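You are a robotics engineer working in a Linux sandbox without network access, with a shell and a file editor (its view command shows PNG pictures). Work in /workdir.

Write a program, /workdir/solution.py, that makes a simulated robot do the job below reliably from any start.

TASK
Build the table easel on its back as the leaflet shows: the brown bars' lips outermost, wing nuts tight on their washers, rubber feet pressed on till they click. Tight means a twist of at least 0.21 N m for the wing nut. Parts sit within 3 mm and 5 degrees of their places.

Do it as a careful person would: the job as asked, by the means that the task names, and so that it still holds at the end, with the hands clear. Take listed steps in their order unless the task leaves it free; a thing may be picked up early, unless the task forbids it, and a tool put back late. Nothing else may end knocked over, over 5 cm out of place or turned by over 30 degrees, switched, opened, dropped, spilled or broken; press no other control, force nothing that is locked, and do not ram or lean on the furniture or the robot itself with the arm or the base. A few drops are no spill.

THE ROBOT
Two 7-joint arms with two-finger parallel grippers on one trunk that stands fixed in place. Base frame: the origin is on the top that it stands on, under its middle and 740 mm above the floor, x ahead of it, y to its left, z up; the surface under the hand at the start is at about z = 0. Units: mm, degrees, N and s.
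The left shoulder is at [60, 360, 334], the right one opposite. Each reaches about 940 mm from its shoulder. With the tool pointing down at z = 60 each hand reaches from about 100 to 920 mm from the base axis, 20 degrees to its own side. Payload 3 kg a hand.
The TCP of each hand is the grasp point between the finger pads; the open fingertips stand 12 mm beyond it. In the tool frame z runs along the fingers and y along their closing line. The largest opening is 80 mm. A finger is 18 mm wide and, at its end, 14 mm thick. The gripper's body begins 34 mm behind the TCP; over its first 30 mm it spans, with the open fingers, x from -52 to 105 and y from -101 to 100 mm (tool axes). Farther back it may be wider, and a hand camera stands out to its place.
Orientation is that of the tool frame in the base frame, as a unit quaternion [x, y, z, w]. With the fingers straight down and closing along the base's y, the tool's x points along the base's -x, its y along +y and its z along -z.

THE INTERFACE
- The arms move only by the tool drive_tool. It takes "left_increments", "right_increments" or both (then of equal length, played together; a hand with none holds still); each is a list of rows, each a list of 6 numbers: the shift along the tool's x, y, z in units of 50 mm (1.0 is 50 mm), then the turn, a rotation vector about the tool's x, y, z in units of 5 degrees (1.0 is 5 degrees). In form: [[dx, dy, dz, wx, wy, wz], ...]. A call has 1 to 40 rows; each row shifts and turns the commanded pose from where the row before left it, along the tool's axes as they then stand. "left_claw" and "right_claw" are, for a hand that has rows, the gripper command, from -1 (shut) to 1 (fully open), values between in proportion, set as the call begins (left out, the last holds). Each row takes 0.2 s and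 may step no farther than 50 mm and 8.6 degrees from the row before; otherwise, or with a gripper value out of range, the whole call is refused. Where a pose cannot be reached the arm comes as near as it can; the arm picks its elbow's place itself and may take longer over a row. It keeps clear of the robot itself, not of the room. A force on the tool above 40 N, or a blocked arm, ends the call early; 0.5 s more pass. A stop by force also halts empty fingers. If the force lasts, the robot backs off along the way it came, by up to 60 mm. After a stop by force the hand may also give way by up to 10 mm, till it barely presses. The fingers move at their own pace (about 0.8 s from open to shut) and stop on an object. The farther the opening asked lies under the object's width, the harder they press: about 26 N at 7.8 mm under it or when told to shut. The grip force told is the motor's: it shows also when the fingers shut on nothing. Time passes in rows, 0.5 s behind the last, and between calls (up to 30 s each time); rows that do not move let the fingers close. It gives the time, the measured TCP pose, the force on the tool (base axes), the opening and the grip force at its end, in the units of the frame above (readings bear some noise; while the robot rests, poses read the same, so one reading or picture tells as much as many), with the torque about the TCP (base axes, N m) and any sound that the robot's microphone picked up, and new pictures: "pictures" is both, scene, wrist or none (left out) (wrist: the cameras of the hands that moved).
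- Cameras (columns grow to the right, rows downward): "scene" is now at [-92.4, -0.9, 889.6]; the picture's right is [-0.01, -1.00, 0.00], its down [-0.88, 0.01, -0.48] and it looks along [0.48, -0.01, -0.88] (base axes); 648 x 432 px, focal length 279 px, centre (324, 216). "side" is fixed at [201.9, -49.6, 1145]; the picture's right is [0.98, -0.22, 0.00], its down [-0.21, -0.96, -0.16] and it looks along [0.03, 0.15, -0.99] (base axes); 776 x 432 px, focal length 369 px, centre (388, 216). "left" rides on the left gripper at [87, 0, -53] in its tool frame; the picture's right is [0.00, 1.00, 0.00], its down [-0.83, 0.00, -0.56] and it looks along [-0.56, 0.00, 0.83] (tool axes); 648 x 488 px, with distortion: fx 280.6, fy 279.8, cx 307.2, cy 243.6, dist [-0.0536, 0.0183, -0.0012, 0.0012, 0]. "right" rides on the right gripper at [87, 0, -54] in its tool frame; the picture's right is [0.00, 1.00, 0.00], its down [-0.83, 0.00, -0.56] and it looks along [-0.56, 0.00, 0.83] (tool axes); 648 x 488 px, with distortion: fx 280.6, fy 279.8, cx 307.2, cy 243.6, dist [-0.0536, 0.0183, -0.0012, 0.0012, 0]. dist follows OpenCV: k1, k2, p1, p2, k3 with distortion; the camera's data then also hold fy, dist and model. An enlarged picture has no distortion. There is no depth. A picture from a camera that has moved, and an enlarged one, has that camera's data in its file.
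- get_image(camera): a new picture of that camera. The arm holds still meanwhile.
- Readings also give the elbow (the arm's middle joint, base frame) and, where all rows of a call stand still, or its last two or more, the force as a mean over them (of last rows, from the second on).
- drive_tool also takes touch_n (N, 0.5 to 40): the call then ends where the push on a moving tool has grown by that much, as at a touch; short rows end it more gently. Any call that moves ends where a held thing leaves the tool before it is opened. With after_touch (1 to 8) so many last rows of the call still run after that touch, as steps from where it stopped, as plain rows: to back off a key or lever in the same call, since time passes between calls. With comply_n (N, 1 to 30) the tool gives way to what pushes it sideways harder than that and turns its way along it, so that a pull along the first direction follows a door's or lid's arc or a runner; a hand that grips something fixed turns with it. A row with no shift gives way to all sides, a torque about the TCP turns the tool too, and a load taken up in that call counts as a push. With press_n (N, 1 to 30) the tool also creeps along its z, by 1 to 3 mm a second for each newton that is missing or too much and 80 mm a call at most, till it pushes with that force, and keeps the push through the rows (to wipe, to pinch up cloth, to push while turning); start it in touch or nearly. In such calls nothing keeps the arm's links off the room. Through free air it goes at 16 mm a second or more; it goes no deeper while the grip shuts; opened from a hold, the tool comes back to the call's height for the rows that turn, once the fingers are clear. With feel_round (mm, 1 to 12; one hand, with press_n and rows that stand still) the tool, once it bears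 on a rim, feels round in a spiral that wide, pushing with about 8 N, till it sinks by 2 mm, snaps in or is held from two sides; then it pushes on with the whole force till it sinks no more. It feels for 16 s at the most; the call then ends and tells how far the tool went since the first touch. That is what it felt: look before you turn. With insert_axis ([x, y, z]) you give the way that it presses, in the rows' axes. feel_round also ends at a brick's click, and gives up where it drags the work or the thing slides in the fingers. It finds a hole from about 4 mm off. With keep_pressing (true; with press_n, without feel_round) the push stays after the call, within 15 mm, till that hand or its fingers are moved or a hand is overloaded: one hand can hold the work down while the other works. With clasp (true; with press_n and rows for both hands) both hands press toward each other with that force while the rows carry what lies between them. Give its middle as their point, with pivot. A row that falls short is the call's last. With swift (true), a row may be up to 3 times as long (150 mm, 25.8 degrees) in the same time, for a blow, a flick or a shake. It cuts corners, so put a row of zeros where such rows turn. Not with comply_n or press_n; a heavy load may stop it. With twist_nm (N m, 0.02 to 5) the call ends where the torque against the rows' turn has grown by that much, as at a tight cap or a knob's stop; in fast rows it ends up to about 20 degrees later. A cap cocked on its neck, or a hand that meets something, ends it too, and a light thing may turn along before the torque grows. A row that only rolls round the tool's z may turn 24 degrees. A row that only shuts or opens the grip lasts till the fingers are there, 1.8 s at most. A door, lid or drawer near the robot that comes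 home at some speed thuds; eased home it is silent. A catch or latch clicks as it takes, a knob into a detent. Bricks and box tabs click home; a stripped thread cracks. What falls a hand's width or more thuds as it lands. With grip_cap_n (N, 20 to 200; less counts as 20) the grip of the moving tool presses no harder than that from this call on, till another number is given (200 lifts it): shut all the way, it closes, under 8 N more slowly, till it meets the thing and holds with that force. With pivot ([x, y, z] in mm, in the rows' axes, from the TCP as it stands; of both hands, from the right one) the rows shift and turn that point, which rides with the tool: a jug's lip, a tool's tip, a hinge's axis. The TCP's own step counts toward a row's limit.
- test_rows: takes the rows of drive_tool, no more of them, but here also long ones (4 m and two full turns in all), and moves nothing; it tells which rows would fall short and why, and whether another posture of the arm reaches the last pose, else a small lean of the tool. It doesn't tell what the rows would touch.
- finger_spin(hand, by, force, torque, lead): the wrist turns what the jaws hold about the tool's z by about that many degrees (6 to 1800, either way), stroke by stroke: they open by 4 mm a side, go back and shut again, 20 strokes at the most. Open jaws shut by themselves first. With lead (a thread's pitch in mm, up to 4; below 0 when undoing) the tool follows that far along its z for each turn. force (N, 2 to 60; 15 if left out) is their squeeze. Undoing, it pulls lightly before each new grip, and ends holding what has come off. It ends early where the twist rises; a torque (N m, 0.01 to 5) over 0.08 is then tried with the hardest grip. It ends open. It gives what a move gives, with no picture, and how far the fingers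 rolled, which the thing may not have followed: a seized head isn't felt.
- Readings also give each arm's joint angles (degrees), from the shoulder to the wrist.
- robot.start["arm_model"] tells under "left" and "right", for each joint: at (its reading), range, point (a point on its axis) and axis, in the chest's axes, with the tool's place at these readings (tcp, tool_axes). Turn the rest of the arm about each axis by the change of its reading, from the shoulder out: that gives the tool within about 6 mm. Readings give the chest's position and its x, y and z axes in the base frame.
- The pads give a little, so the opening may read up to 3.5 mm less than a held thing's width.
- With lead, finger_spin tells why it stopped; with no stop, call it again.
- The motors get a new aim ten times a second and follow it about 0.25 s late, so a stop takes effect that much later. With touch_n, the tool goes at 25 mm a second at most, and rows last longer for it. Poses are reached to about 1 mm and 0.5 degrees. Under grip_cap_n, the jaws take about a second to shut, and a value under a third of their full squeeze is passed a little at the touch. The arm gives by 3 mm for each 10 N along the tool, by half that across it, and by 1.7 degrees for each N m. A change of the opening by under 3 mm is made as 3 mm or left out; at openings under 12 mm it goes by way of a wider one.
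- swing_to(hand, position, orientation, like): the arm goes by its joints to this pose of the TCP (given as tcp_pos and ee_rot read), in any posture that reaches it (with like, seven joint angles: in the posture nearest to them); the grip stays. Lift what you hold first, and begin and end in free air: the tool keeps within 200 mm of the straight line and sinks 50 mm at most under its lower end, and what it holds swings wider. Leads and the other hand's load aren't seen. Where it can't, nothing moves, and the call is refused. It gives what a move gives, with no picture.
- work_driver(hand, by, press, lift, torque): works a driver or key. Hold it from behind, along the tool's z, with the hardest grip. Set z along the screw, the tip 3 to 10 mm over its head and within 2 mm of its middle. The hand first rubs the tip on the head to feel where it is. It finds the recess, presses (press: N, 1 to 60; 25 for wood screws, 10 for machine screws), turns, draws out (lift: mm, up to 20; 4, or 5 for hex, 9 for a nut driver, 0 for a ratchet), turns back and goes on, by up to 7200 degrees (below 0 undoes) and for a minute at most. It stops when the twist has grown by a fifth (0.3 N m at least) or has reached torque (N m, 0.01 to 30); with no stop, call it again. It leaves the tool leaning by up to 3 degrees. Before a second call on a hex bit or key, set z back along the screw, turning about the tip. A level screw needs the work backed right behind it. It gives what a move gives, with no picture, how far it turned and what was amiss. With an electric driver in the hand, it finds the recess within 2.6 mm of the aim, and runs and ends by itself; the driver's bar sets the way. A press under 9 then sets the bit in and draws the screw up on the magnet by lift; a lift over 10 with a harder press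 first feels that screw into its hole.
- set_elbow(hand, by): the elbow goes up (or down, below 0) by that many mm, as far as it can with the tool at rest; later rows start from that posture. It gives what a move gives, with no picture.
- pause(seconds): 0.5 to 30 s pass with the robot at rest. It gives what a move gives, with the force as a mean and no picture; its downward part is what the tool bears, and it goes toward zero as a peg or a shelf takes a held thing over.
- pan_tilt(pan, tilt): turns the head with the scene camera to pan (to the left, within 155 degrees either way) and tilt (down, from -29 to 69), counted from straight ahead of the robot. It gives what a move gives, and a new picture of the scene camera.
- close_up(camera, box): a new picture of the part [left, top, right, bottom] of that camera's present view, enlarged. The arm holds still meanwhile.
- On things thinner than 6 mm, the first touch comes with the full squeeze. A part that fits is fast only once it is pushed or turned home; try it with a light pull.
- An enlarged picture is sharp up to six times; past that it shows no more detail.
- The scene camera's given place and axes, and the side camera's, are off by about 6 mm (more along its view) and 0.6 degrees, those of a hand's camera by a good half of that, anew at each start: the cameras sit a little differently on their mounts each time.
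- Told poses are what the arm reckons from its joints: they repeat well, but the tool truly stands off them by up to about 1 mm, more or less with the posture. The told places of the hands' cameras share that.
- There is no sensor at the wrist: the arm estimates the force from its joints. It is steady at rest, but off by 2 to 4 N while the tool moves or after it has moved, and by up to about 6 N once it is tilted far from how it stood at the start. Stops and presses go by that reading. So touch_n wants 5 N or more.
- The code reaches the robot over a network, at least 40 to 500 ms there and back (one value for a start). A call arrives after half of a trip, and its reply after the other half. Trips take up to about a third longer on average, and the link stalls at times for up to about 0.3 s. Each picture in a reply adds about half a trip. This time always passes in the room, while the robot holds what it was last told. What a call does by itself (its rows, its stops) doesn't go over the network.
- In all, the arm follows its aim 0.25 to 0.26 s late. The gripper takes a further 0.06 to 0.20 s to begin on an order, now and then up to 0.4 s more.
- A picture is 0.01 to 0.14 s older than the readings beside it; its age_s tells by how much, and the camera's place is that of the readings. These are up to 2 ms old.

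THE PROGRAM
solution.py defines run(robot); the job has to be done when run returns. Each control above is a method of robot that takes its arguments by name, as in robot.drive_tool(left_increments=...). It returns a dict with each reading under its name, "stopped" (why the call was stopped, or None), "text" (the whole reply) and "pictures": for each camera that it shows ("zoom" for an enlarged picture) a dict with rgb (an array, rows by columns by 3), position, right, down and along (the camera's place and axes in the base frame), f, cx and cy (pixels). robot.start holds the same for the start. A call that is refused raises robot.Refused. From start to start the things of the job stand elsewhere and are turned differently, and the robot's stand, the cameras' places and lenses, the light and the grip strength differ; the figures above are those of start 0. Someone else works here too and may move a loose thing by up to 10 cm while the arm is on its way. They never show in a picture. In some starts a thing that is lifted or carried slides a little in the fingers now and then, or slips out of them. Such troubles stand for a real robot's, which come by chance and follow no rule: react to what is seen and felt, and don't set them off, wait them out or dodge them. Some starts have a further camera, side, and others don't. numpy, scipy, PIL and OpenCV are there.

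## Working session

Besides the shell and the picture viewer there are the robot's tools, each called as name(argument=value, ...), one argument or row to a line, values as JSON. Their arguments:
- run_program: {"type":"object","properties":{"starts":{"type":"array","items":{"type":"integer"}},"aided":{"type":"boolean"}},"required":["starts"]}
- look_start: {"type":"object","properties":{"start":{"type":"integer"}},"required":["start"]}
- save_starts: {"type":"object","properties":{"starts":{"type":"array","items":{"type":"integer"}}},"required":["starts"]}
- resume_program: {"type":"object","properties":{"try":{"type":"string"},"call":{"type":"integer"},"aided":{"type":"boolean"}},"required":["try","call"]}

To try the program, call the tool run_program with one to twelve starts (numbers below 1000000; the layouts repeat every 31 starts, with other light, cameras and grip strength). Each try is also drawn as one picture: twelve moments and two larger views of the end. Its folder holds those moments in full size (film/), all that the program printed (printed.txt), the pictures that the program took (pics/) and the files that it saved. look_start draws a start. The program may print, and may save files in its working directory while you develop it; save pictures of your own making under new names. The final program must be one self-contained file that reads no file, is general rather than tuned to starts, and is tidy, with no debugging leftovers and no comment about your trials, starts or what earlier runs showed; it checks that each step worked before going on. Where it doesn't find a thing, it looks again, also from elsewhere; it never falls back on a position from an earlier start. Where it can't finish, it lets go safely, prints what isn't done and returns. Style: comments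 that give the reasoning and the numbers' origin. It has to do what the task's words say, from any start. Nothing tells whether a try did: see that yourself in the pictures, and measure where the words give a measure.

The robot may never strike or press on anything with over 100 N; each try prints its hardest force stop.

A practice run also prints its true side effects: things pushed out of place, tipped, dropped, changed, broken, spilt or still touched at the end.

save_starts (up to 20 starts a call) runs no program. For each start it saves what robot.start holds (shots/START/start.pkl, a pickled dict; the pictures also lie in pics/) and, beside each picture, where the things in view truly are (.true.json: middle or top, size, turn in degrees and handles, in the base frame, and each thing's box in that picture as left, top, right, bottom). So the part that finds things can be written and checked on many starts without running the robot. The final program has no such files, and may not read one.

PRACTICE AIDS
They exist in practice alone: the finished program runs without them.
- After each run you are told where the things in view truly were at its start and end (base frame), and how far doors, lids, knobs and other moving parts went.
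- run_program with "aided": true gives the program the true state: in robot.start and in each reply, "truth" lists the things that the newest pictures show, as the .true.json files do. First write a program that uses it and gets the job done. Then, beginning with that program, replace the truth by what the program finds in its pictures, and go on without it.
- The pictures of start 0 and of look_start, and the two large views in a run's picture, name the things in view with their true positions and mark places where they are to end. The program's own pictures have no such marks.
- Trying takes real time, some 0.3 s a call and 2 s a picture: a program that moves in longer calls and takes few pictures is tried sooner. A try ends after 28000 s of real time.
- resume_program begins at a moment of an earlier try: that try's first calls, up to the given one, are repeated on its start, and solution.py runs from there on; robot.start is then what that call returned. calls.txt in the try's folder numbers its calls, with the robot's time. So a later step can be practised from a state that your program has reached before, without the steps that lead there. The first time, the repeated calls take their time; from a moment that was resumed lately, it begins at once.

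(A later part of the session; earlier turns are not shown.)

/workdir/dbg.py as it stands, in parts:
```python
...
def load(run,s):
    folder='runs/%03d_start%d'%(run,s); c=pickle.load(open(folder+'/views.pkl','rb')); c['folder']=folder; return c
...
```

View /workdir/runs/035_start236/film.png

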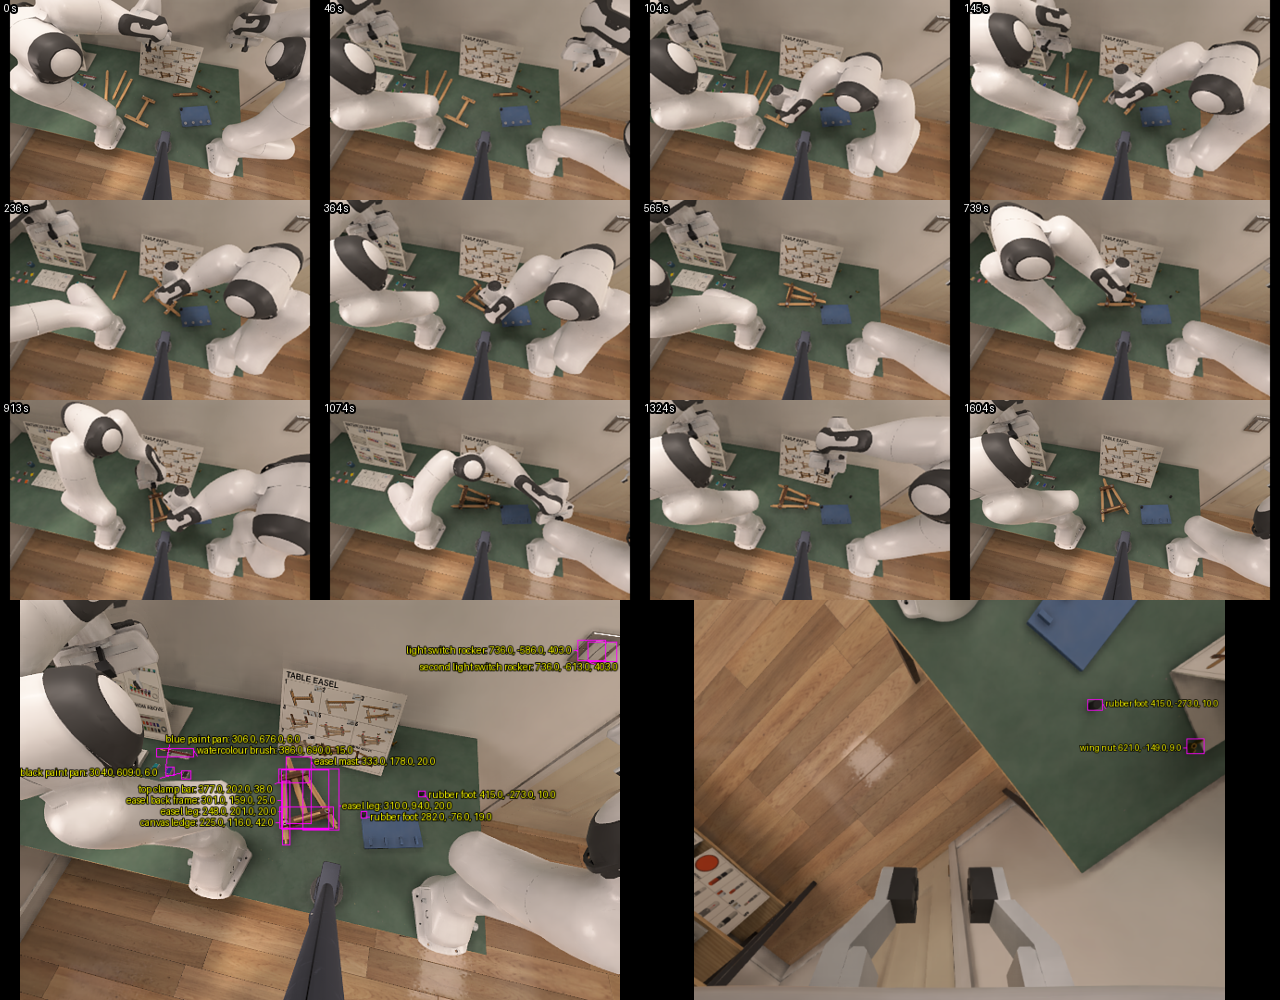

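```bash
cd /workdir; ./sp 035 236 672 684 260; ./sp 035 236 866 872 260; cat sh.py; python sh.py 035 236 677 694 871 w=600
```

```text
672 1024.7 swing_to {hand: right,position: [532.88,-156.77,103.62],orientation: [0.67,0.61,0.31,-0.28],like: [-61.23,58.76,65.35,142.08,-12.47,9.51,97.36]} | r p[532.6,-156.7,103.3] F[-2.2,1.3,-2] M[-0.19,-0.04,-0.21] o35.6 q[-61,58,65,142,-11,10,96] 
673 1026.0 swing_to {hand: right,position: [627.23,-181.29,99.16],orientation: [0.78,0.43,0.4,-0.22],like: [-53.05,63.21,60.69,134.76,-5.93,-13.39,106.93]} | r p[627.8,-180.9,99.1] F[-0.8,0,-2.5] M[0.02,-0.08,-0.12] o35.6 q[-53,64,62,135,-3,-13,104] 
674 1026.9 {right: 1x} | r p[628.1,-181,77.7] F[0.1,0.4,-1.1] M[-0.07,0.03,0.03] o35.6 q[-52,67,60,133,-4,-14,102] 
675 1027.9 {right_claw: 0.18,right: 1x} | r p[627.9,-180.9,77.3] F[-0.4,0.1,-1.4] M[0.01,0.02,0.02] o46.6 q[-52,67,60,133,-4,-14,102] 
676 1029.1 pause {seconds: 0.6} 
677 1029.1 close_up {camera: right,box: [227,283,383,401]} | r pNone FNone MNone oNone q[] 
678 1029.1 test_rows {right: 1x} | r pNone FNone MNone oNone q[] every row is in reach
679 1031.4 {right_claw: 0.18,right: 1x} | r p[626.3,-181.4,55.3] F[-0.1,0.4,-0.9] M[-0.05,0,0.01] o46.6 q[-51,70,58,132,-4,-16,100] 
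680 1033.6 {touch_n: 7,right: 8x} | r p[627.1,-181.1,25.6] F[0,0.1,-1.4] M[-0.01,0.05,-0.02] o46.6 q[-50,74,56,130,-6,-17,98] 
681 1034.9 {right_claw: -1,right: 1x} | r p[627.1,-181.3,25.8] F[-0.1,-0.4,-0.8] M[0,0.05,-0.05] o0.0 q[-50,74,56,130,-6,-17,98] 
682 1035.9 {right_claw: -0.8,right: 1x} | r p[627.1,-181.2,25.7] F[-0.1,-0.4,-1.1] M[0.02,0.06,-0.05] o8.0 q[-50,74,56,130,-6,-17,98] 
683 1037.9 {right: 7x} | r p[626,-180.9,89.6] F[0.1,-0.7,-1.5] M[0.1,-0.02,-0.24] o8.0 q[-53,65,61,135,-1,-15,102] 
684 1037.9 test_rows {right: 2x} | r pNone FNone MNone oNone q[] every row is in reach
866 1329.2 close_up {camera: right,box: [206,22,546,278]} | r pNone FNone MNone oNone q[] 
867 1329.2 test_rows {right: 6x} | r pNone FNone MNone oNone q[] every row is in reach
868 1337.7 {right: 14x} | r p[620.8,-160.5,76.1] F[-0.1,0.4,-2.9] M[0.18,0.11,-0.03] o79.4 q[6,34,3,118,82,50,37] 
869 1339.1 {right_claw: -0.43,right: 1x} | r p[620.4,-159.8,76.6] F[-1.2,0.4,-2.2] M[0.13,0,-0.19] o23.4 q[7,33,3,118,82,50,37] 
870 1340.3 pause {seconds: 0.6} 
871 1340.3 close_up {camera: right,box: [229,280,385,398]} | r pNone FNone MNone oNone q[] 
872 1342.9 {right: 2x} | r p[620.8,-159.7,89.8] F[0.1,-0.8,-2.2] M[0.2,0.15,-0.21] o23.4 q[7,32,3,118,82,50,38] 
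# python sh.py RUN START n1 n2 ... : tagged views with the fitted edges (red) ; -0 prefix shows the expected pose
from dbg import *
import sys
c=load(int(sys.argv[1]),int(sys.argv[2])); ims=[]
for a in sys.argv[3:]:
    if a.startswith('w='): continue
    n=int(a.strip('er')); D=[d for d in c['views'] if d['n']==n]; d=D[0]; v=view_of(d,c['folder']); items=[]
    for d in D:
        if 'kind' in d and 'r' not in a:
            T=d['T0'] if 'e' in a or d['T1'] is None else d['T1']
            sh=SHAPES[d['kind']] if d['kind']!='frame' else [easel(k) for k in range(20) if len(easel(k).solids)==d['count']][0]
            items.append((sh,T))
    im=overlay(v,items); cv2.putText(im,'%s %s %.2f'%(a,d['name'],d.get('score',0)),(8,28),0,.9,(0,255,255),2); ims.append(im)
w=[int(a[2:]) for a in sys.argv if a.startswith('w=')]
grid(ims,min(len(ims),3 if len(ims)!=4 else 2),w=w[0] if w else 480)
```

View /workdir/pics/a.png

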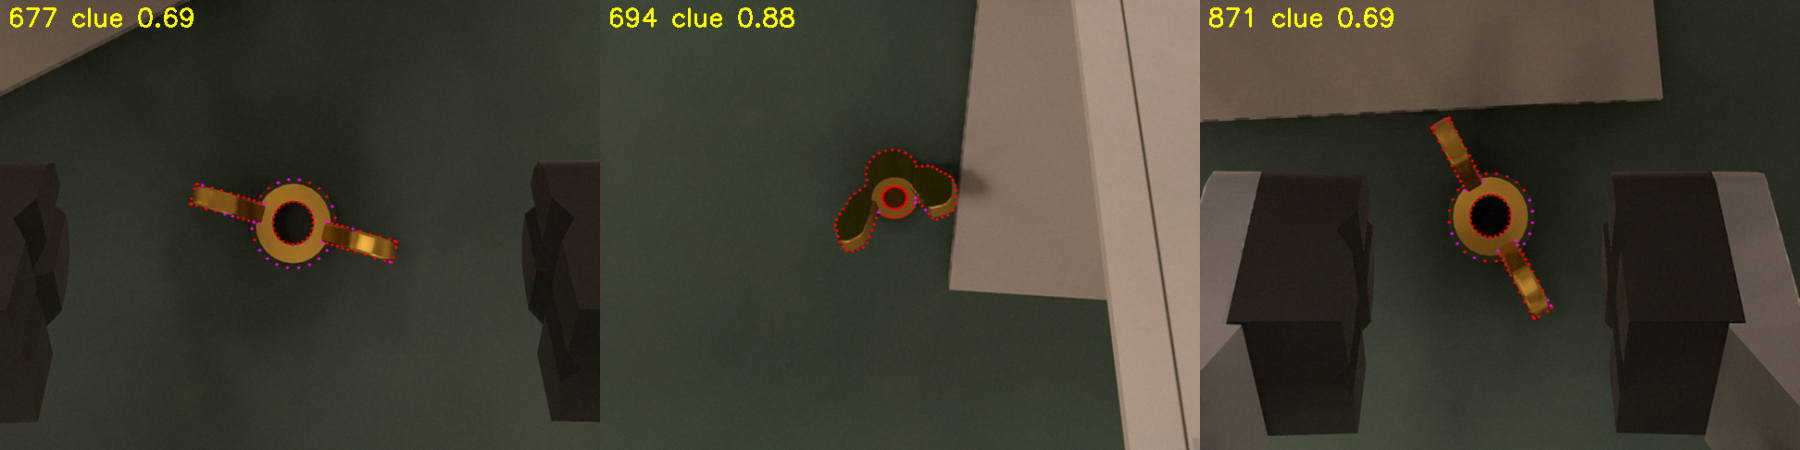

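```bash
cd /workdir; ./lg 035 228 1000 1180 170
```

```text
1004 1743 set down frame [-0.24 -0.62 -0.83]
1008 1748 locate frame 0.69 [1.13 -0.46 0]
1008 1748 fetch foot 2 right [161.88 -811.87 10] costs 1.4 0.6 2.1
1019 1764 seen ['foot'] [162 -812 10] 15 foot 0.97 0 [162.49 -812.69 0] 0
1023 1769 grip 13.1 12.5 19.5 [0.02 0.22 0.57]
1029 1783 in hand foot [1.42 0.01 4.71 -0.18 -12.82 -0.02] 0.68
1029 1783 TROUBLE the foot 2 has slid too far in the fingers
1035 1794 set down foot [-0.19 0.15 10.96]
1039 1798 seen ['foot'] [313 198 9] 15 foot 0.65 0 [312.28 201.37 0] 0
1039 1798 TROUBLE the foot was not where it had been
1047 1812 seen ['foot'] [314 206 10] 14 foot 0.62 87 [312.62 214.18 8.05] -92
1054 1819 seen ['foot'] [315 206 10] 14 foot 0.68 87 [310.72 195.55 8.05] 81
1060 1826 seen ['foot'] [312 207 10] 13 foot 0.7 87 [313.57 216.79 8.05] -101
1060 1826 STEP foot 2
1060 1826 move foot right [434.68 54.36 8.05] 90.0 makeshift 21/-20 slack 0
1067 1846 seen ['foot'] [312 207 9] 15 foot 0.63 0 [312.34 200.48 0] 0
1067 1846 TROUBLE the foot was not where it had been
1075 1860 seen ['foot'] [314 206 10] 14 foot 0.6 87 [312.64 213.81 8.05] -92
1082 1867 seen ['foot'] [304 60 10] 14 foot 0.51 87 [297.27 59.36 8.05] 4
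1083 1867 seen ['foot'] [314 206 10] 14 foot 0.74 87 [312.53 214.46 8.05] -90
1091 1876 seen ['foot'] [312 206 10] 13 foot 0.67 87 [313.23 216.48 8.05] -99
1091 1876 STEP foot 2
1091 1876 move frame left [300 -80 0] 150.0 
1096 1884 locate frame 0.68 [-0.42 0.43 0]
1100 1890 grip 21.6 18.5 25.5 [0.62 -0.53 -0.6]
1102 1891 in hand frame [-1.15 -0.02 0.24 -0.04 -0.44 -0.04] 0.93
1108 1901 set down frame [0.6 -0.04 -0.2]
1112 1905 locate frame 0.65 [0.28 -0.38 0]
1112 1905 move foot right [463.89 76.31 0] 135.0 makeshift 18/-20 slack 0
1119 1924 seen ['foot'] [313 204 9] 15 foot 0.64 0 [312.31 200.66 -0] 0
1119 1924 TROUBLE the foot was not where it had been
1127 1939 seen ['foot'] [313 206 10] 14 foot 0.6 87 [312.66 213.99 8.05] -93
1135 1947 seen ['foot'] [314 206 10] 14 foot 0.73 87 [310.94 195.43 8.05] 82
1143 1958 seen ['foot'] [313 207 10] 13 foot 0.68 87 [312.67 216.96 8.05] -97
1145 1958 STEP foot 2
1145 1958 move foot left [439.01 28.41 8.05] 90.0 makeshift 21/-20 slack 6
1150 1976 seen ['foot'] [312 205 9] 15 foot 0.64 0 [312.64 201.51 0] 0
1150 1976 TROUBLE the foot was not where it had been
1156 1988 seen ['foot'] [315 206 10] 14 foot 0.61 87 [312.63 213.98 8.05] -93
1163 1995 seen ['foot'] [313 205 10] 14 foot 0.73 87 [311.12 195.27 8.05] 82
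1170 2002 seen ['foot'] [313 207 10] 13 foot 0.67 87 [312.75 216.88 8.05] -98
1171 2002 STEP foot 2
1171 2002 move foot right [440.14 42.16 8.05] 0.0 makeshift 21/-20 slack 0
1178 2024 seen ['foot'] [313 205 9] 15 foot 0.63 0 [312.48 201.02 0] 0
1178 2024 TROUBLE the foot was not where it had been
```

View /workdir/runs/035_start228/film.png

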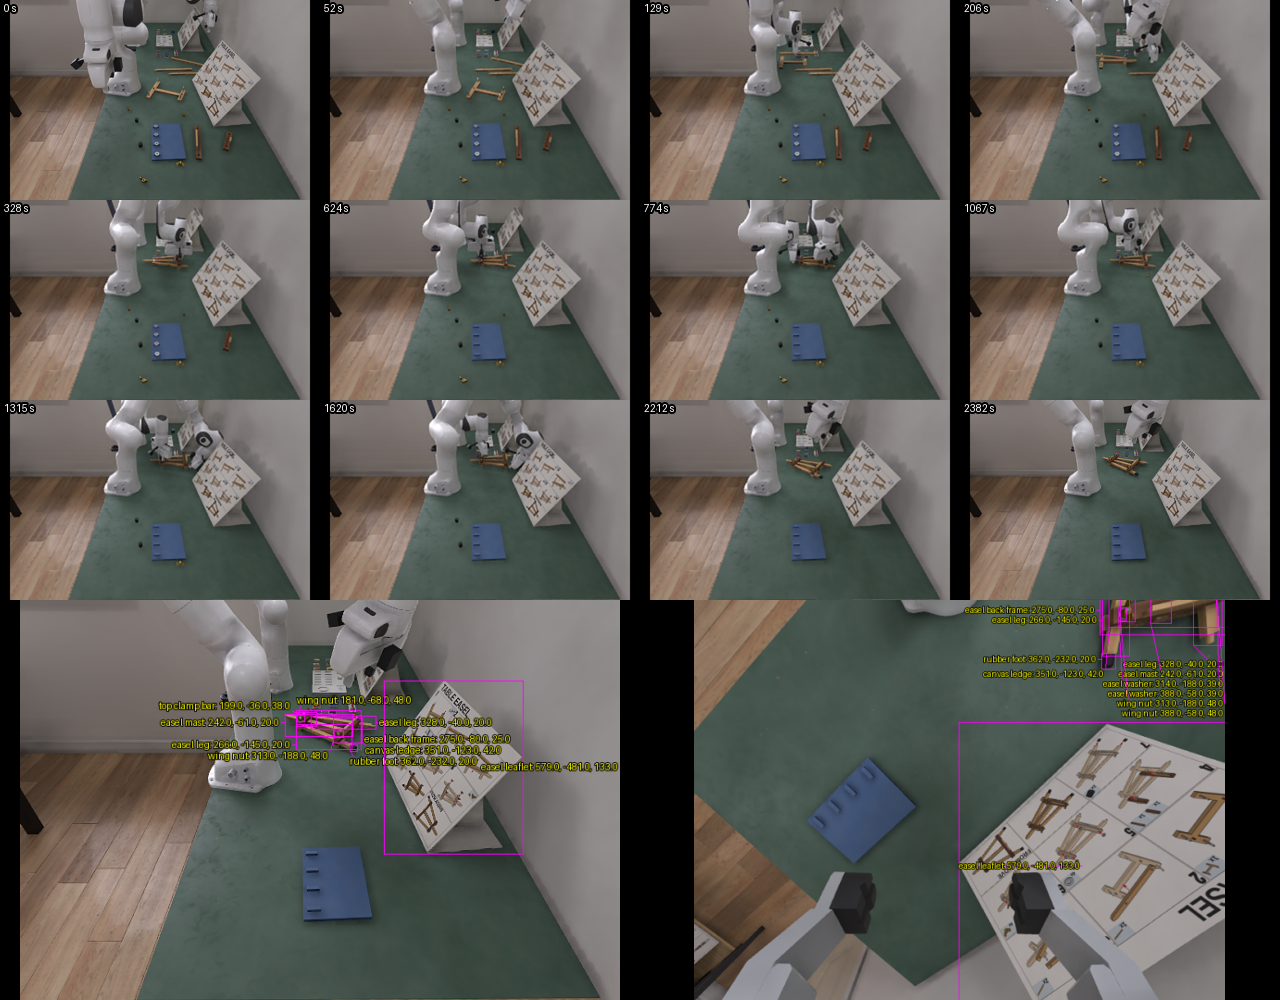

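```bash
cd /workdir; ./sp 035 228 1029 1039 260; python sh.py 035 228 1029 1039r 1047r 1060r 1067r 1083 w=560; python - <<'E'
from dbg import *
c=load(35,228)
print([t for t in c['truth'] if 'foot' in t['name']][-1])
E
```

```text
1029 1783.3 close_up {camera: right,box: [214,296,390,428]} | r pNone FNone MNone oNone q[] 
1030 1784.8 {right: 1x} | r p[483.4,16.7,90.2] F[0.3,3.3,-1] M[-0.27,0.04,0.31] o13.1 q[9,48,34,93,-9,78,-148] 
1031 1784.8 test_rows {right: 6x} | r pNone FNone MNone oNone q[] every row is in reach
1032 1789.0 {right: 14x} | r p[312.9,195.1,76.6] F[0.3,2.6,-2] M[-0.08,-0.07,0.21] o13.1 q[54,31,13,125,20,7,-46] 
1033 1790.0 {right: 1x} | r p[312.9,194.5,50.9] F[0.3,2.1,-1.2] M[-0.08,-0.09,0.09] o13.1 q[53,35,14,124,20,4,-46] 
1034 1792.5 {touch_n: 7,right: 8x} | r p[312.4,195,25.7] F[-0.6,2.1,0.6] M[-0.07,-0.12,0.19] o13.1 q[53,39,14,122,19,2,-47]  / stopped in row 8 (right hand): the force on the tool changed by as much as was asked; the commanded pose now lies on the rows line,as
1035 1794.2 {touch_n: 10,right: 6x} | r p[312.6,195.1,25.7] F[-0.5,2.1,0.8] M[-0.1,-0.15,0.19] o13.1 q[52,39,14,122,19,2,-47]  / stopped in row 4 (right hand): the force on the tool changed by as much as was asked; the commanded pose now lies on the rows line,
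1036 1795.3 {right_claw: -0.32,right: 1x} | r p[312.6,195,25.7] F[-0.4,1.6,-0.2] M[-0.11,-0.16,0.18] o27.1 q[52,39,14,122,19,2,-47] 
1037 1797.1 {right: 5x} | r p[313.1,195,95.4] F[-0.2,0.7,-1.5] M[0.04,-0.22,0.1] o27.1 q[53,28,13,126,18,9,-44] 
1038 1798.5 pause {seconds: 0.6} 
1039 1798.5 close_up {camera: right,box: [228,131,381,246]} | r pNone FNone MNone oNone q[] 
{'name': 'rubber foot', 'centre': [312.0, 206.0, 12.0], 'size': [18.0, 18.0, 20.0], 'yaw': -163.0, 'tilt': 48, 'foot_top_z': [-3.0, 27.0]}
```

View /workdir/pics/a.png

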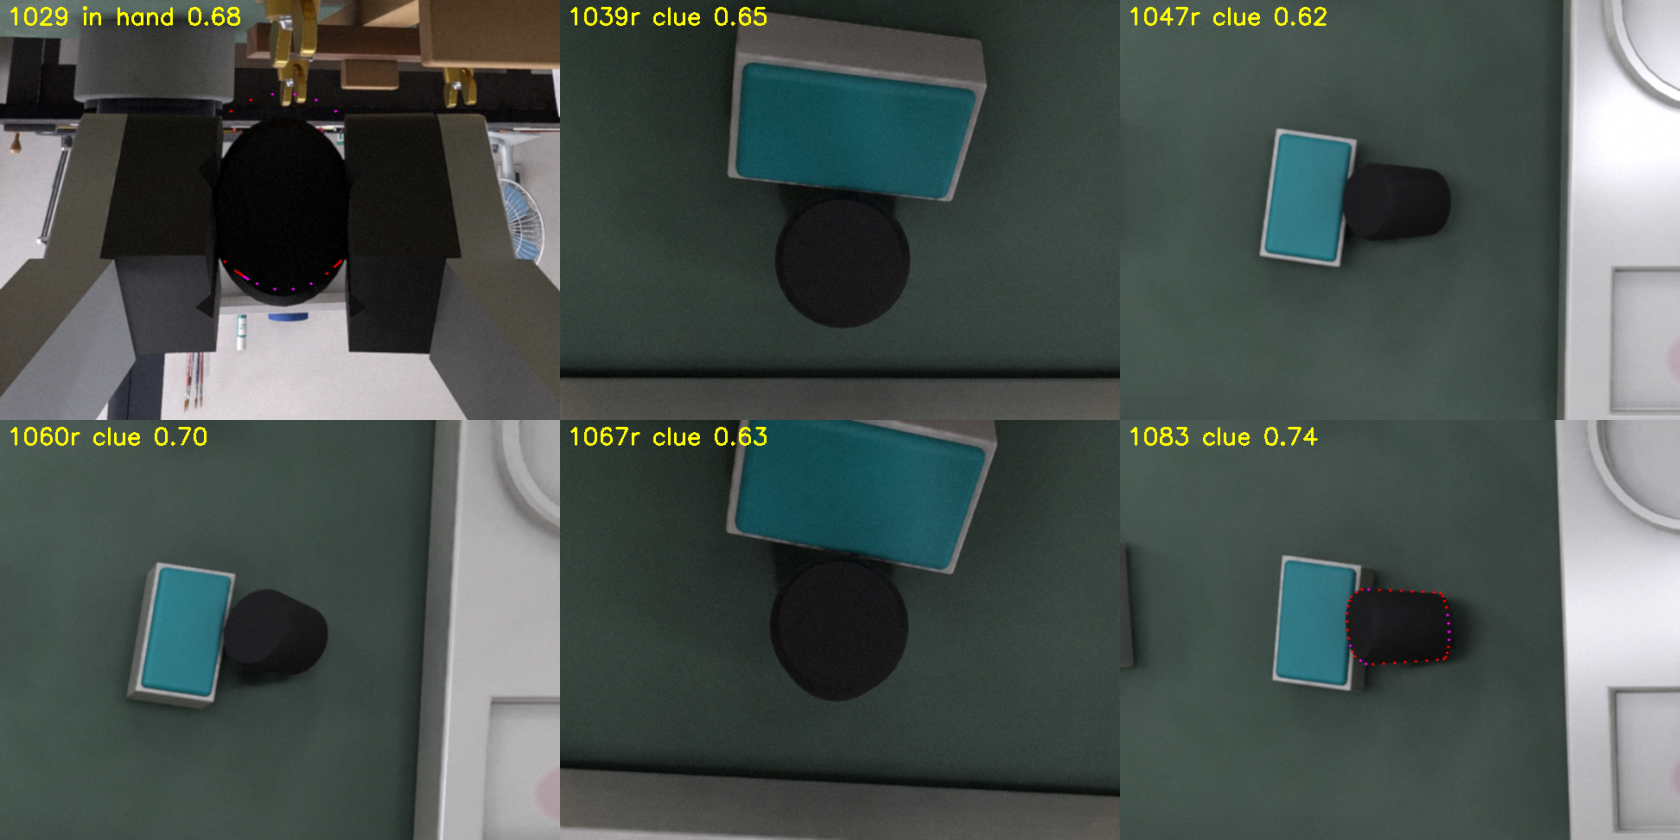

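```bash
cd /workdir; ./lg 035 245 780 1000 150 | grep -v "board\|stroke"; ./lg 035 221 880 965 150
```

```text
783 1213 on stud nut 3 [-0.14 1.1 0.21 0 0 16.74] 0.77
785 1215 STEP nut 4
785 1215 move nut right [454.32 -227.44 8.57] 173.43 makeshift 32/0 slack 0
792 1231 seen ['nut'] [445 -190 5] 15 nut 0.71 0 [442.83 -189.4 -0] 0
792 1231 TROUBLE the nut had been moved
794 1233 STEP nut 4
794 1233 fetch nut 4 right [442.83 -189.4 8.85] costs 5.4 0.8 0.5
802 1242 seen ['nut'] [443 -189 9] 15 nut 0.72 114 [439.11 -192.44 8.57] 33
802 1242 TROUBLE the nut had been moved
804 1245 STEP nut 4
804 1245 move nut left [428.01 -182.56 8.57] 77.67 makeshift 32/0 slack 0
818 1267 seen ['nut'] [446 -188 5] 15 nut 0.66 0 [443.07 -189.8 0] 0
818 1267 TROUBLE the nut had been moved
820 1270 STEP nut 4
820 1270 move frame right [275 0 0] 180.0 
827 1301 locate frame 0.86 [-0.43 0.61 0]
831 1306 grip 21.6 18.5 25.5 [0.48 -0.44 -0.3]
833 1307 in hand frame [0.12 0.27 -0.05 -0.27 0.17 0.1] 0.87
839 1318 set down frame [0.65 -0.36 -0.5]
843 1322 locate frame 0.77 [0.31 -0.23 -0]
843 1322 fetch nut 4 right [443.07 -189.8 8.85] costs 5.4 0.8 0.3
848 1328 seen ['nut'] [443 -190 9] 15 nut 0.72 114 [439.1 -192.39 8.57] 33
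848 1328 TROUBLE the nut had been moved
850 1330 STEP nut 4
850 1330 move nut left [389.31 -126.22 8.57] -12.28 makeshift 32/-20 slack 0
859 1345 seen ['nut'] [446 -188 5] 15 nut 0.71 0 [443.53 -189.79 -0] 0
859 1345 TROUBLE the nut had been moved
859 1345 STEP nut 4
859 1345 move nut left [422.84 -155.72 0] 0.0 makeshift 29/0 slack 0
864 1352 seen ['nut'] [444 -190 9] 15 nut 0.65 47 [439.85 -193.77 5.32] 79
864 1352 TROUBLE the nut had been moved
866 1355 STEP nut 4
866 1355 move frame left [300 40 0] 90.0 
871 1379 locate frame 0.70 [0.15 -0.08 0]
875 1384 grip 21.6 18.5 25.5 [-0.26 0.68 -0.5]
877 1386 in hand frame [-0.15 0.3 0.07 -0.13 -0.1 0.01] 0.91
883 1396 set down frame [-0.57 -0.03 -0.33]
887 1400 locate frame 0.74 [-0.39 -0.15 -0]
887 1400 fetch nut 4 right [441.07 -187.41 11.35] costs 4.7 0.0 0.6
894 1411 seen ['nut'] [441 -187 11] 15 nut 0.6 47 [439.22 -190.5 5.32] -30
894 1411 TROUBLE the nut lies otherwise than it seemed
896 1414 STEP nut 4
896 1414 move nut left [447.23 -170.26 0] 90.0 
903 1428 seen ['nut'] [445 -194 11] 15 nut 0.57 114 [438.49 -191.55 8.57] 31
903 1428 TROUBLE the nut had been moved
903 1428 STEP nut 4
903 1428 move nut right [439.23 -156.81 8.57] -103.85 makeshift 32/0 slack 0
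910 1444 seen ['nut'] [445 -187 5] 15 nut 0.62 114 [438.43 -193.64 8.57] 37
914 1449 grip 30.5 0.5 35.5 [0.59 -0.12 -0.7]
920 1460 set down nut [0.94 0.54 0.2]
924 1464 seen ['nut'] [431 -155 5] 15 nut 0.56 114 [439.42 -157.23 8.57] 156
924 1464 move nut right [446.72 -202.04 0] 180.0 
929 1474 seen ['nut'] [432 -154 5] 15 nut 0.76 114 [440.6 -156.05 8.57] 169
934 1481 grip 10.5 27.5 34.5 [-0.22 1.17 2.95]
934 1481 TROUBLE the fingers did not close on the part as they should
942 1490 seen ['nut'] [418 -150 10] 17 nut 0.82 114 [426.79 -157.73 8.57] 138
944 1490 seen ['foot'] [396 -243 10] 14 foot 0.95 87 [387.06 -246.14 8.05] 9
945 1490 STEP nut 4
945 1490 move frame right [325 80 0] 90.0 
950 1518 locate frame 0.77 [-0.23 0.01 0]
954 1522 grip 21.6 18.5 25.5 [0.01 -0.67 -0.7]
956 1524 in hand frame [0.2 0.68 -0.18 0.15 -0.27 0.47] 0.59
962 1531 set down frame [0.51 -1.1 -0.35]
966 1535 locate frame 0.73 [1.1 -1.35 0]
966 1535 move nut right [364.41 -119.81 0] -135.0 
971 1543 seen ['nut'] [421 -152 5] 15 nut 0.94 114 [427.05 -157.32 8.57] 139
976 1550 grip 31.1 27.5 34.5 [0.04 0.96 1.05]
977 1551 TROUBLE a part slipped out of the fingers
988 1562 seen ['nut'] [454 -222 10] 17 nut 0.77 114 [462.46 -228.89 8.57] 143
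989 1562 seen ['foot'] [397 -243 10] 14 foot 0.91 87 [387.21 -245.78 8.05] 9
990 1562 seen ['foot'] [271 -127 10] 13 foot 0.95 0 [272.09 -128.18 0] 0
991 1562 STEP nut 4
991 1562 move nut right [440.19 -138.91 8.57] -127.22 makeshift 18/-20 slack 0
996 1573 seen ['nut'] [456 -224 5] 15 nut 0.6 114 [462.57 -230.47 8.57] 140
1000 1579 grip 14.9 0.5 21.5 [0.02 -0.12 0.55]
904 1478 stroke 0 167 STOP opening 11.2 torque 0.29 z 54.7
906 1483 TROUBLE the fingers came down on a nut's wing
910 1488 STEP tightening nut 4
917 1501 locate frame 0.52 [0.17 -0.2 -0]
920 1506 grip 17.5 15 22 [0.2 -0.43 0.6]
930 1517 on stud nut 4 [-1.07 0.19 -0.2 0 0 18.76] 0.82
933 1525 stroke 148 178 STOP opening 12.2 torque 0.61 z 53.7
935 1530 TROUBLE the fingers came down on a nut's wing
939 1536 STEP tightening nut 4
946 1548 locate frame 0.58 [-0.89 -1.15 0]
949 1552 grip 17.5 15 22 [-0.88 0.11 0.8]
954 1562 on stud nut 4 [-1.48 -2.54 -0.34 0 0 28.03] 0.83
957 1569 stroke 150 182 STOP opening 12.9 torque 0.88 z 53.8
960 1577 stroke 2 2 STOP opening 11.6 torque 0.46 z 54.1
961 1578 stroke 2 12 STOP opening 11.2 torque 0.36 z 54.1
964 1582 on stud nut 4 None 0.58
965 1582 locate frame 0.74 [1.01 1.37 0]
```

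```bash
cd /workdir; ./lg 035 245 410 460 150 | grep -v "board\|stroke"; python sh.py 035 245 792 802 818 864 910 929 w=520; python - <<'E'
from dbg import *
c=load(35,245)
seen=[]
for t in c['truth']:
    if 'nut' in t['name'] and 330<t['centre'][0]<480 and -260<t['centre'][1]<-130 and t not in seen: seen.append(t); print(t)
E
```

```text
411 530 seen ['washer'] [242 -348 18] 15 washer 0.88 0 [245.67 -349.46 17] 0
415 536 grip 15.9 13.5 20.5 [-1.37 0.36 -0.42]
420 541 in hand washer [0.58 0.06 0.18 -0.28 -0.92 0] 0.69
421 541 stud [-0.53 0.8] 0.85
425 547 depth 0.80 5.58
426 551 felt [2.62 0.88 6.4]
427 551 in hand washer [0.4 0.01 0.16 -0.41 -1.45 0] 0.90
431 555 on stud washer 4 [-1.68 -0.22 0.2 0 0 0] 1.00
431 555 STEP nut 1
431 555 fetch nut 1 right [369.35 -180.38 11.35] costs 1.1 0.1 0.3
438 568 TROUBLE the nut was not where it had been
447 575 seen ['nut'] [404 -211 10] 17 nut 0.85 114 [395.55 -203.73 8.57] -45
448 575 seen ['foot'] [271 -128 10] 13 foot 0.96 0 [272.22 -128.45 0] 0
449 575 seen ['foot'] [397 -244 10] 13 foot 0.94 87 [387.16 -246.02 8.05] 8
450 575 STEP nut 1
450 575 fetch nut 1 left [131.25 -140.72 8.85] costs 0.0 0.4 0.1
458 597 seen ['nut'] [131 -141 9] 15 nut 0.84 0 [131.28 -140.94 -0] 0
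{'name': 'wing nut', 'centre': [370.0, -180.0, 11.0], 'size': [33.0, 14.0, 18.0], 'yaw': -19.0, 'tilt': 48, 'foot_top_z': [-7.0, 30.0]}
{'name': 'wing nut', 'centre': [401.0, -209.0, 5.0], 'size': [33.0, 14.0, 18.0], 'yaw': 45.0, 'tilt': 114, 'foot_top_z': [-5.0, 15.0]}
{'name': 'wing nut', 'centre': [403.0, -212.0, 6.0], 'size': [33.0, 14.0, 18.0], 'yaw': 79.0, 'tilt': 100, 'foot_top_z': [-3.0, 14.0]}
{'name': 'wing nut', 'centre': [403.0, -212.0, 69.0], 'size': [33.0, 14.0, 18.0], 'yaw': 79.0, 'tilt': 100, 'foot_top_z': [60.0, 77.0]}
{'name': 'wing nut', 'centre': [445.0, -188.0, 70.0], 'size': [33.0, 14.0, 18.0], 'yaw': 124.0, 'tilt': 99, 'foot_top_z': [61.0, 78.0]}
{'name': 'wing nut', 'centre': [445.0, -188.0, 42.0], 'size': [33.0, 14.0, 18.0], 'yaw': 124.0, 'tilt': 99, 'foot_top_z': [34.0, 51.0]}
{'name': 'wing nut', 'centre': [445.0, -187.0, 11.0], 'size': [33.0, 14.0, 18.0], 'yaw': 124.0, 'tilt': 99, 'foot_top_z': [3.0, 20.0]}
{'name': 'wing nut', 'centre': [445.0, -187.0, 6.0], 'size': [33.0, 14.0, 18.0], 'yaw': 124.0, 'tilt': 99, 'foot_top_z': [-3.0, 14.0]}
{'name': 'wing nut', 'centre': [446.0, -188.0, 6.0], 'size': [33.0, 14.0, 18.0], 'yaw': 123.0, 'tilt': 98, 'foot_top_z': [-6.0, 17.0]}
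{'name': 'wing nut', 'centre': [446.0, -189.0, 6.0], 'size': [33.0, 14.0, 18.0], 'yaw': 123.0, 'tilt': 98, 'foot_top_z': [-5.0, 17.0]}
{'name': 'wing nut', 'centre': [445.0, -188.0, 69.0], 'size': [33.0, 14.0, 18.0], 'yaw': 123.0, 'tilt': 98, 'foot_top_z': [58.0, 80.0]}
{'name': 'wing nut', 'centre': [432.0, -154.0, 68.0], 'size': [33.0, 14.0, 18.0], 'yaw': -107.0, 'tilt': 98, 'foot_top_z': [57.0, 80.0]}
{'name': 'wing nut', 'centre': [432.0, -155.0, 41.0], 'size': [33.0, 14.0, 18.0], 'yaw': -108.0, 'tilt': 98, 'foot_top_z': [30.0, 52.0]}
{'name': 'wing nut', 'centre': [432.0, -154.0, 11.0], 'size': [33.0, 14.0, 18.0], 'yaw': -107.0, 'tilt': 98, 'foot_top_z': [0.0, 22.0]}
{'name': 'wing nut', 'centre': [432.0, -154.0, 6.0], 'size': [33.0, 14.0, 18.0], 'yaw': -108.0, 'tilt': 98, 'foot_top_z': [-6.0, 17.0]}
{'name': 'wing nut', 'centre': [433.0, -153.0, 16.0], 'size': [33.0, 14.0, 18.0], 'yaw': -139.0, 'tilt': 110, 'foot_top_z': [-4.0, 36.0]}
{'name': 'wing nut', 'centre': [434.0, -154.0, 14.0], 'size': [33.0, 14.0, 18.0], 'yaw': -128.0, 'tilt': 101, 'foot_top_z': [-4.0, 33.0]}
{'name': 'wing nut', 'centre': [421.0, -152.0, 5.0], 'size': [33.0, 14.0, 18.0], 'yaw': -131.0, 'tilt': 114, 'foot_top_z': [-5.0, 15.0]}
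{'name': 'wing nut', 'centre': [422.0, -151.0, 5.0], 'size': [33.0, 14.0, 18.0], 'yaw': -131.0, 'tilt': 108, 'foot_top_z': [-5.0, 16.0]}
{'name': 'wing nut', 'centre': [456.0, -224.0, 6.0], 'size': [33.0, 14.0, 18.0], 'yaw': -127.0, 'tilt': 98, 'foot_top_z': [-6.0, 17.0]}
{'name': 'wing nut', 'centre': [457.0, -224.0, 7.0], 'size': [33.0, 14.0, 18.0], 'yaw': -142.0, 'tilt': 88, 'foot_top_z': [-4.0, 18.0]}
{'name': 'wing nut', 'centre': [457.0, -224.0, 67.0], 'size': [33.0, 14.0, 18.0], 'yaw': -142.0, 'tilt': 88, 'foot_top_z': [56.0, 79.0]}
{'name': 'wing nut', 'centre': [457.0, -224.0, 92.0], 'size': [33.0, 14.0, 18.0], 'yaw': -142.0, 'tilt': 88, 'foot_top_z': [81.0, 103.0]}
{'name': 'wing nut', 'centre': [468.0, -225.0, 87.0], 'size': [33.0, 14.0, 18.0], 'yaw': -141.0, 'tilt': 91, 'foot_top_z': [77.0, 97.0]}
{'name': 'wing nut', 'centre': [467.0, -190.0, 84.0], 'size': [33.0, 14.0, 18.0], 'yaw': -140.0, 'tilt': 93, 'foot_top_z': [74.0, 94.0]}
{'name': 'wing nut', 'centre': [434.0, -137.0, 89.0], 'size': [33.0, 14.0, 18.0], 'yaw': -138.0, 'tilt': 89, 'foot_top_z': [78.0, 100.0]}
{'name': 'wing nut', 'centre': [434.0, -133.0, 67.0], 'size': [33.0, 14.0, 18.0], 'yaw': -139.0, 'tilt': 88, 'foot_top_z': [56.0, 78.0]}
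{'name': 'wing nut', 'centre': [434.0, -133.0, 43.0], 'size': [33.0, 14.0, 18.0], 'yaw': -139.0, 'tilt': 88, 'foot_top_z': [32.0, 54.0]}
{'name': 'wing nut', 'centre': [433.0, -133.0, 13.0], 'size': [33.0, 14.0, 18.0], 'yaw': -139.0, 'tilt': 88, 'foot_top_z': [2.0, 24.0]}
{'name': 'wing nut', 'centre': [434.0, -133.0, 7.0], 'size': [33.0, 14.0, 18.0], 'yaw': -139.0, 'tilt': 88, 'foot_top_z': [-4.0, 18.0]}
{'name': 'wing nut', 'centre': [446.0, -202.0, 70.0], 'size': [33.0, 14.0, 18.0], 'yaw': 42.0, 'tilt': 38, 'foot_top_z': [58.0, 81.0]}
{'name': 'wing nut', 'centre': [445.0, -202.0, 46.0], 'size': [33.0, 14.0, 18.0], 'yaw': 42.0, 'tilt': 38, 'foot_top_z': [34.0, 58.0]}
{'name': 'wing nut', 'centre': [446.0, -202.0, 16.0], 'size': [33.0, 14.0, 18.0], 'yaw': 42.0, 'tilt': 38, 'foot_top_z': [4.0, 28.0]}
{'name': 'wing nut', 'centre': [446.0, -202.0, 11.0], 'size': [33.0, 14.0, 18.0], 'yaw': 42.0, 'tilt': 38, 'foot_top_z': [-1.0, 23.0]}
{'name': 'wing nut', 'centre': [440.0, -196.0, 9.0], 'size': [33.0, 14.0, 18.0], 'yaw': 47.0, 'tilt': 0, 'foot_top_z': [0.0, 18.0]}
{'name': 'wing nut', 'centre': [441.0, -197.0, 9.0], 'size': [33.0, 14.0, 18.0], 'yaw': 47.0, 'tilt': 1, 'foot_top_z': [0.0, 18.0]}
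{'name': 'wing nut', 'centre': [441.0, -197.0, 69.0], 'size': [33.0, 14.0, 18.0], 'yaw': 47.0, 'tilt': 1, 'foot_top_z': [60.0, 78.0]}
{'name': 'wing nut', 'centre': [441.0, -197.0, 69.0], 'size': [33.0, 14.0, 18.0], 'yaw': 47.0, 'tilt': 1, 'foot_top_z': [60.0, 77.0]}
{'name': 'wing nut', 'centre': [440.0, -198.0, 92.0], 'size': [33.0, 14.0, 18.0], 'yaw': 47.0, 'tilt': 1, 'foot_top_z': [83.0, 101.0]}
```

View /workdir/pics/a.png

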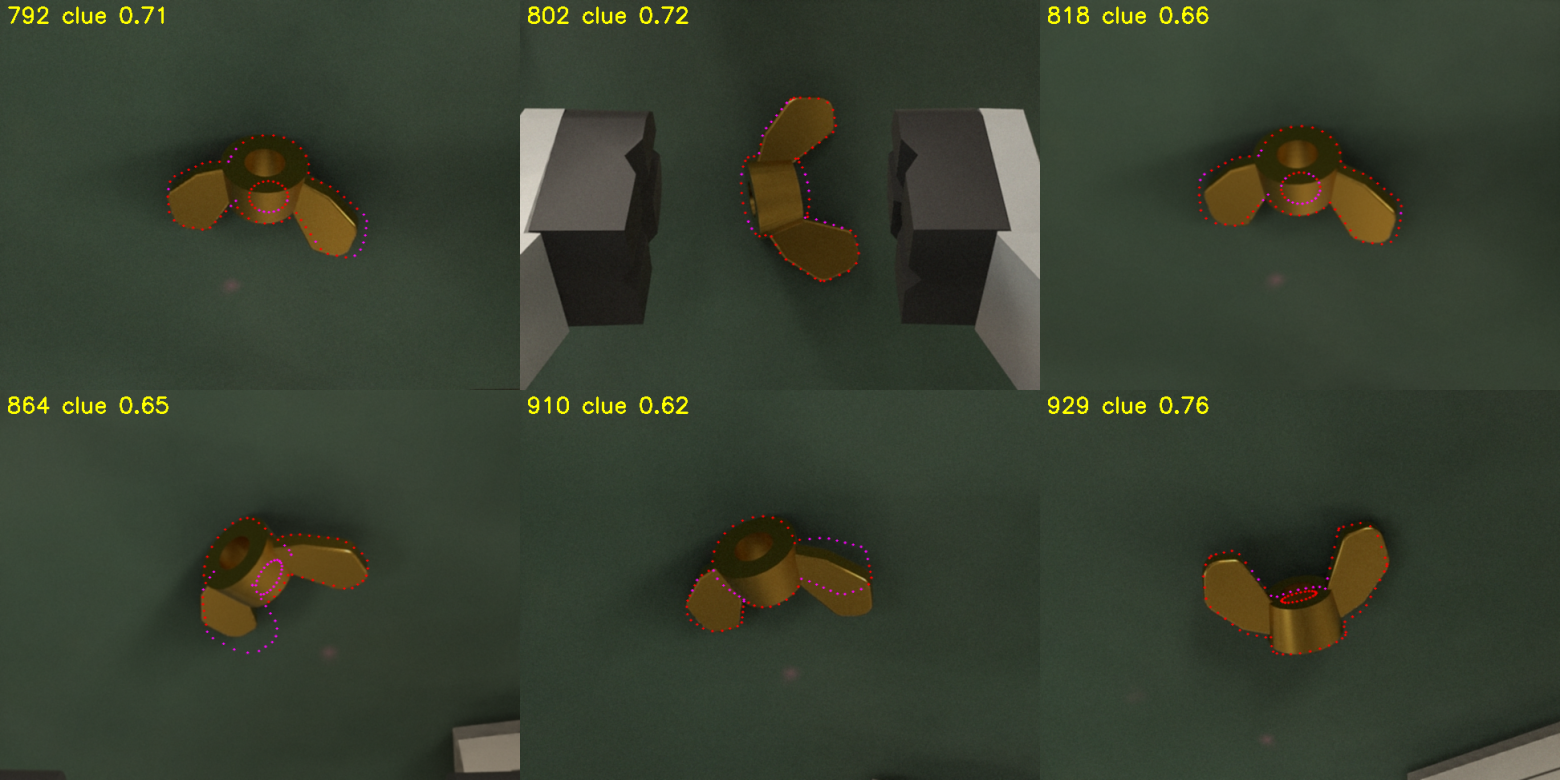

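```bash
cd /workdir; ./sp 035 245 930 935 200; ./sp 035 245 973 977 200; ./lg 035 245 1000 1050 150; echo; ./lg 035 228 640 730 150 | grep -v "board\|foot'"; grep -h "in hand foot" runs/035*/log.txt | sed -e 's/  */ /g' | cut -c1-100 | head -50
```

```text
930 1473.8 test_rows {right: 1x} | r pNone FNone MNone oNone q[] every row is in reach
931 1475.5 {right_claw: 0.18,right: 3x} | r p[428.7,-154.1,44.4] F[-2,0.8,-1.3] M[-0.09,-0.13,0.1] o47.5 q[79,29,-49,155,-36,-11,83]  / stops so far: 1,the hardest at 40 N
932 1478.1 {touch_n: 7,right: 9x} | r p[428.4,-153.8,14.7] F[-4.1,3.1,0.2] M[-0.3,-0.39,-0.06] o47.5 q[76,36,-45,153,-33,-16,84]  / stops so far: 1,the hardest at 40 N / stopped in row 9 (right hand):
933 1478.9 {right: 1x} | r p[428.4,-153.8,14.7] F[-4,3,0] M[-0.33,-0.38,-0.07] o47.5 q[76,36,-45,153,-33,-16,84]  / stops so far: 1,the hardest at 40 N
934 1480.6 {right_claw: -1,right: 1x} | r p[428.7,-152.7,17.3] F[-2.4,2.2,3.4] M[0.03,-0.18,0.02] o10.5 q[76,35,-45,153,-33,-16,84]  / stops so far: 1,the hardest at 40 N
935 1483.0 {right_claw: -0.54,right: 1x} | r p[428.7,-152.7,17.4] F[0.2,-0.4,-1] M[-0.02,0.02,-0.01] o18.6 q[76,35,-45,153,-33,-16,84]  / stops so far: 1,the hardest at 40 N
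973 1544.9 {right_claw: 0.18,right: 3x} | r p[418.3,-148.8,43.9] F[-3.7,0.4,-0.7] M[-0.18,-0.31,0.18] o46.7 q[91,29,-47,154,8,5,80]  / stops so far: 1,the hardest at 40 N
974 1547.4 {touch_n: 7,right: 9x} | r p[418.3,-148.8,14.7] F[-2.6,0.9,-0.2] M[-0.12,-0.15,0.1] o46.7 q[83,34,-39,152,10,1,80]  / stops so far: 2,the hardest at 40 N / stopped in row 9 (right hand): th
975 1548.2 {right: 1x} | r p[418.3,-148.8,14.7] F[-2.5,0.9,0.1] M[-0.11,-0.16,0.09] o46.7 q[83,34,-39,152,10,1,80]  / stops so far: 2,the hardest at 40 N
976 1549.9 {right_claw: -1,right: 1x} | r p[418.1,-148.6,15.4] F[-3.2,1.3,-0.1] M[-0.21,-0.23,0.07] o31.1 q[84,33,-39,152,10,1,80]  / stops so far: 2,the hardest at 40 N
977 1551.0 {right: 5x} | r p[418,-148.5,37.8] F[-0.9,2.8,-1.5] M[-0.35,0.04,-0.1] o0.0 q[89,30,-45,153,9,4,80]  / stops so far: 2,the hardest at 40 N / stopped in row 4 (right hand): the held thing le
1000 1579 grip 14.9 0.5 21.5 [0.02 -0.12 0.55]
1010 1592 set down nut [-0.22 -0.34 0.3]
1014 1596 seen ['nut'] [434 -134 5] 15 nut 0.81 114 [437.6 -135.72 8.57] 136
1014 1596 move nut right [363.41 -92.2 8.57] -44.31 makeshift 27/0 slack 0
1019 1606 seen ['nut'] [432 -130 5] 15 nut 0.88 114 [437.93 -135.43 8.57] 135
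1023 1611 grip 10.8 0.5 30.5 [-0.25 0.33 -0.8]
1029 1621 set down nut [0.16 0.36 0.1]
1033 1625 seen ['nut'] [358 -98 5] 15 nut 0.58 114 [356.41 -86.93 8.57] -146
1033 1625 move nut left [341.37 -99.55 8.57] -11.41 makeshift 30/0 slack 0
1040 1640 seen ['nut'] [350 -91 5] 15 nut 0.63 114 [356.77 -84.88 8.57] -142
1044 1646 grip 10.8 0.5 33.5 [0.98 -0.48 0.3]
1050 1655 set down nut [1.01 -1.26 0.1]

650 1073 seen ['nut'] [439 -228 5] 15 nut 0.72 114 [443.26 -236.79 8.57] 118
655 1081 grip 7.6 27.5 34.5 [0.74 0.12 3.65]
655 1081 TROUBLE the fingers did not close on the part as they should
667 1096 seen ['nut'] [430 -226 10] 17 nut 0.8 114 [438.79 -220.63 8.57] -150
670 1096 STEP nut 3
670 1096 move nut left [373.57 -148.11 8.57] -60.09 
680 1120 seen ['nut'] [432 -225 5] 15 nut 0.7 114 [441.55 -221.64 8.57] -161
685 1128 grip 0.0 27.5 34.5 [-0.03 -0.27 0.08]
685 1128 TROUBLE the fingers did not close on the part as they should
696 1144 seen ['nut'] [455 -209 10] 17 nut 0.84 114 [464.72 -213.4 8.57] 156
699 1144 STEP nut 3
699 1144 move nut right [395.49 -166.35 0] 180.0 makeshift 32/-20 slack 0
706 1158 seen ['nut'] [457 -210 5] 15 nut 0.87 114 [464.74 -214.1 8.57] 156
710 1165 grip 31.1 0.5 35.5 [0.29 -0.26 -0.25]
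716 1176 set down nut [-0.19 0.24 -1.01]
720 1181 seen ['nut'] [395 -166 9] 15 nut 0.74 0 [396.06 -172.72 -0] 0
720 1181 fetch nut 3 left [396.06 -172.72 8.85] costs 2.0 0.5 0.3
728 1200 seen ['nut'] [396 -173 9] 15 nut 0.82 0 [396.72 -173.06 -0] 0
928 1591 in hand foot [-0.21 -0.09 -0.25 0.12 -3.22 0. ] 0.55
1053 1774 in hand foot [ 0.04 -0.03 -0.32 -0.02 0.71 -0. ] 0.70
1014 1656 in hand foot [ 0.17 -0.06 -0.04 -0.02 0.52 -0. ] 0.92
1086 1763 in hand foot [ 0.83 0.12 -6.93 -0.15 -2.53 0. ] 0.81
1116 1802 in hand foot [-0.03 -0.17 -0.35 -0.05 -1.7 0. ] 0.73
870 1654 in hand foot [-0.1 -0.01 -0.3 0.01 -1.56 0. ] 0.39
927 1765 in hand foot [ 0.12 0.1 0.03 0.13 1.38 -0. ] 0.90
995 1896 in hand foot [ 0. 0.23 0.52 0.21 0.06 -0. ] 1.00
917 1544 in hand foot [ 5.66 0.02 -6. 0.09 -17.3 0.01] 0.59
975 1625 in hand foot [ 0.14 0.09 -0.34 0.26 -2.73 0. ] 0.83
1051 1738 in hand foot [ 1.23 -0.08 4.85 0.72 -12.43 0.09] 0.67
1095 1799 in hand foot [-0. 0.07 0.03 -0.03 -0.25 -0. ] 0.81
958 1672 in hand foot [-0.11 0.04 -0.64 -0.05 -1.63 -0. ] 0.58
1029 1783 in hand foot [ 1.42 0.01 4.71 -0.18 -12.82 -0.02] 0.68
954 1615 in hand foot [ 0.06 0.12 0.38 0.14 0.7 -0. ] 0.94
1035 1760 in hand foot [ 0.04 -0.48 -0.52 0.05 -0.9 -0. ] 0.86
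1056 1661 in hand foot [-0.02 0.04 -0.68 0.24 -4.08 0. ] 0.72
1126 1760 in hand foot [ 0.2 -0.1 0.04 -0.11 0.88 -0. ] 0.97
1033 1945 in hand foot [ 0.11 0.19 -0.47 0.35 -2.53 -0. ] 0.96
1096 2059 in hand foot [ 0.07 0.14 -0.51 0.16 1.37 -0. ] 0.99
1007 1634 in hand foot [-0. -0.19 0. 0.18 -2.25 0. ] 0.79
1073 1734 in hand foot [ 0.11 0.15 0.05 0.11 1.73 -0. ] 0.97
1188 1899 in hand foot [-0.04 0.17 -0.41 0.06 -2.45 0. ] 0.73
1252 1999 in hand foot [-0.01 0.02 -0.2 0.07 2.05 -0. ] 0.96
```

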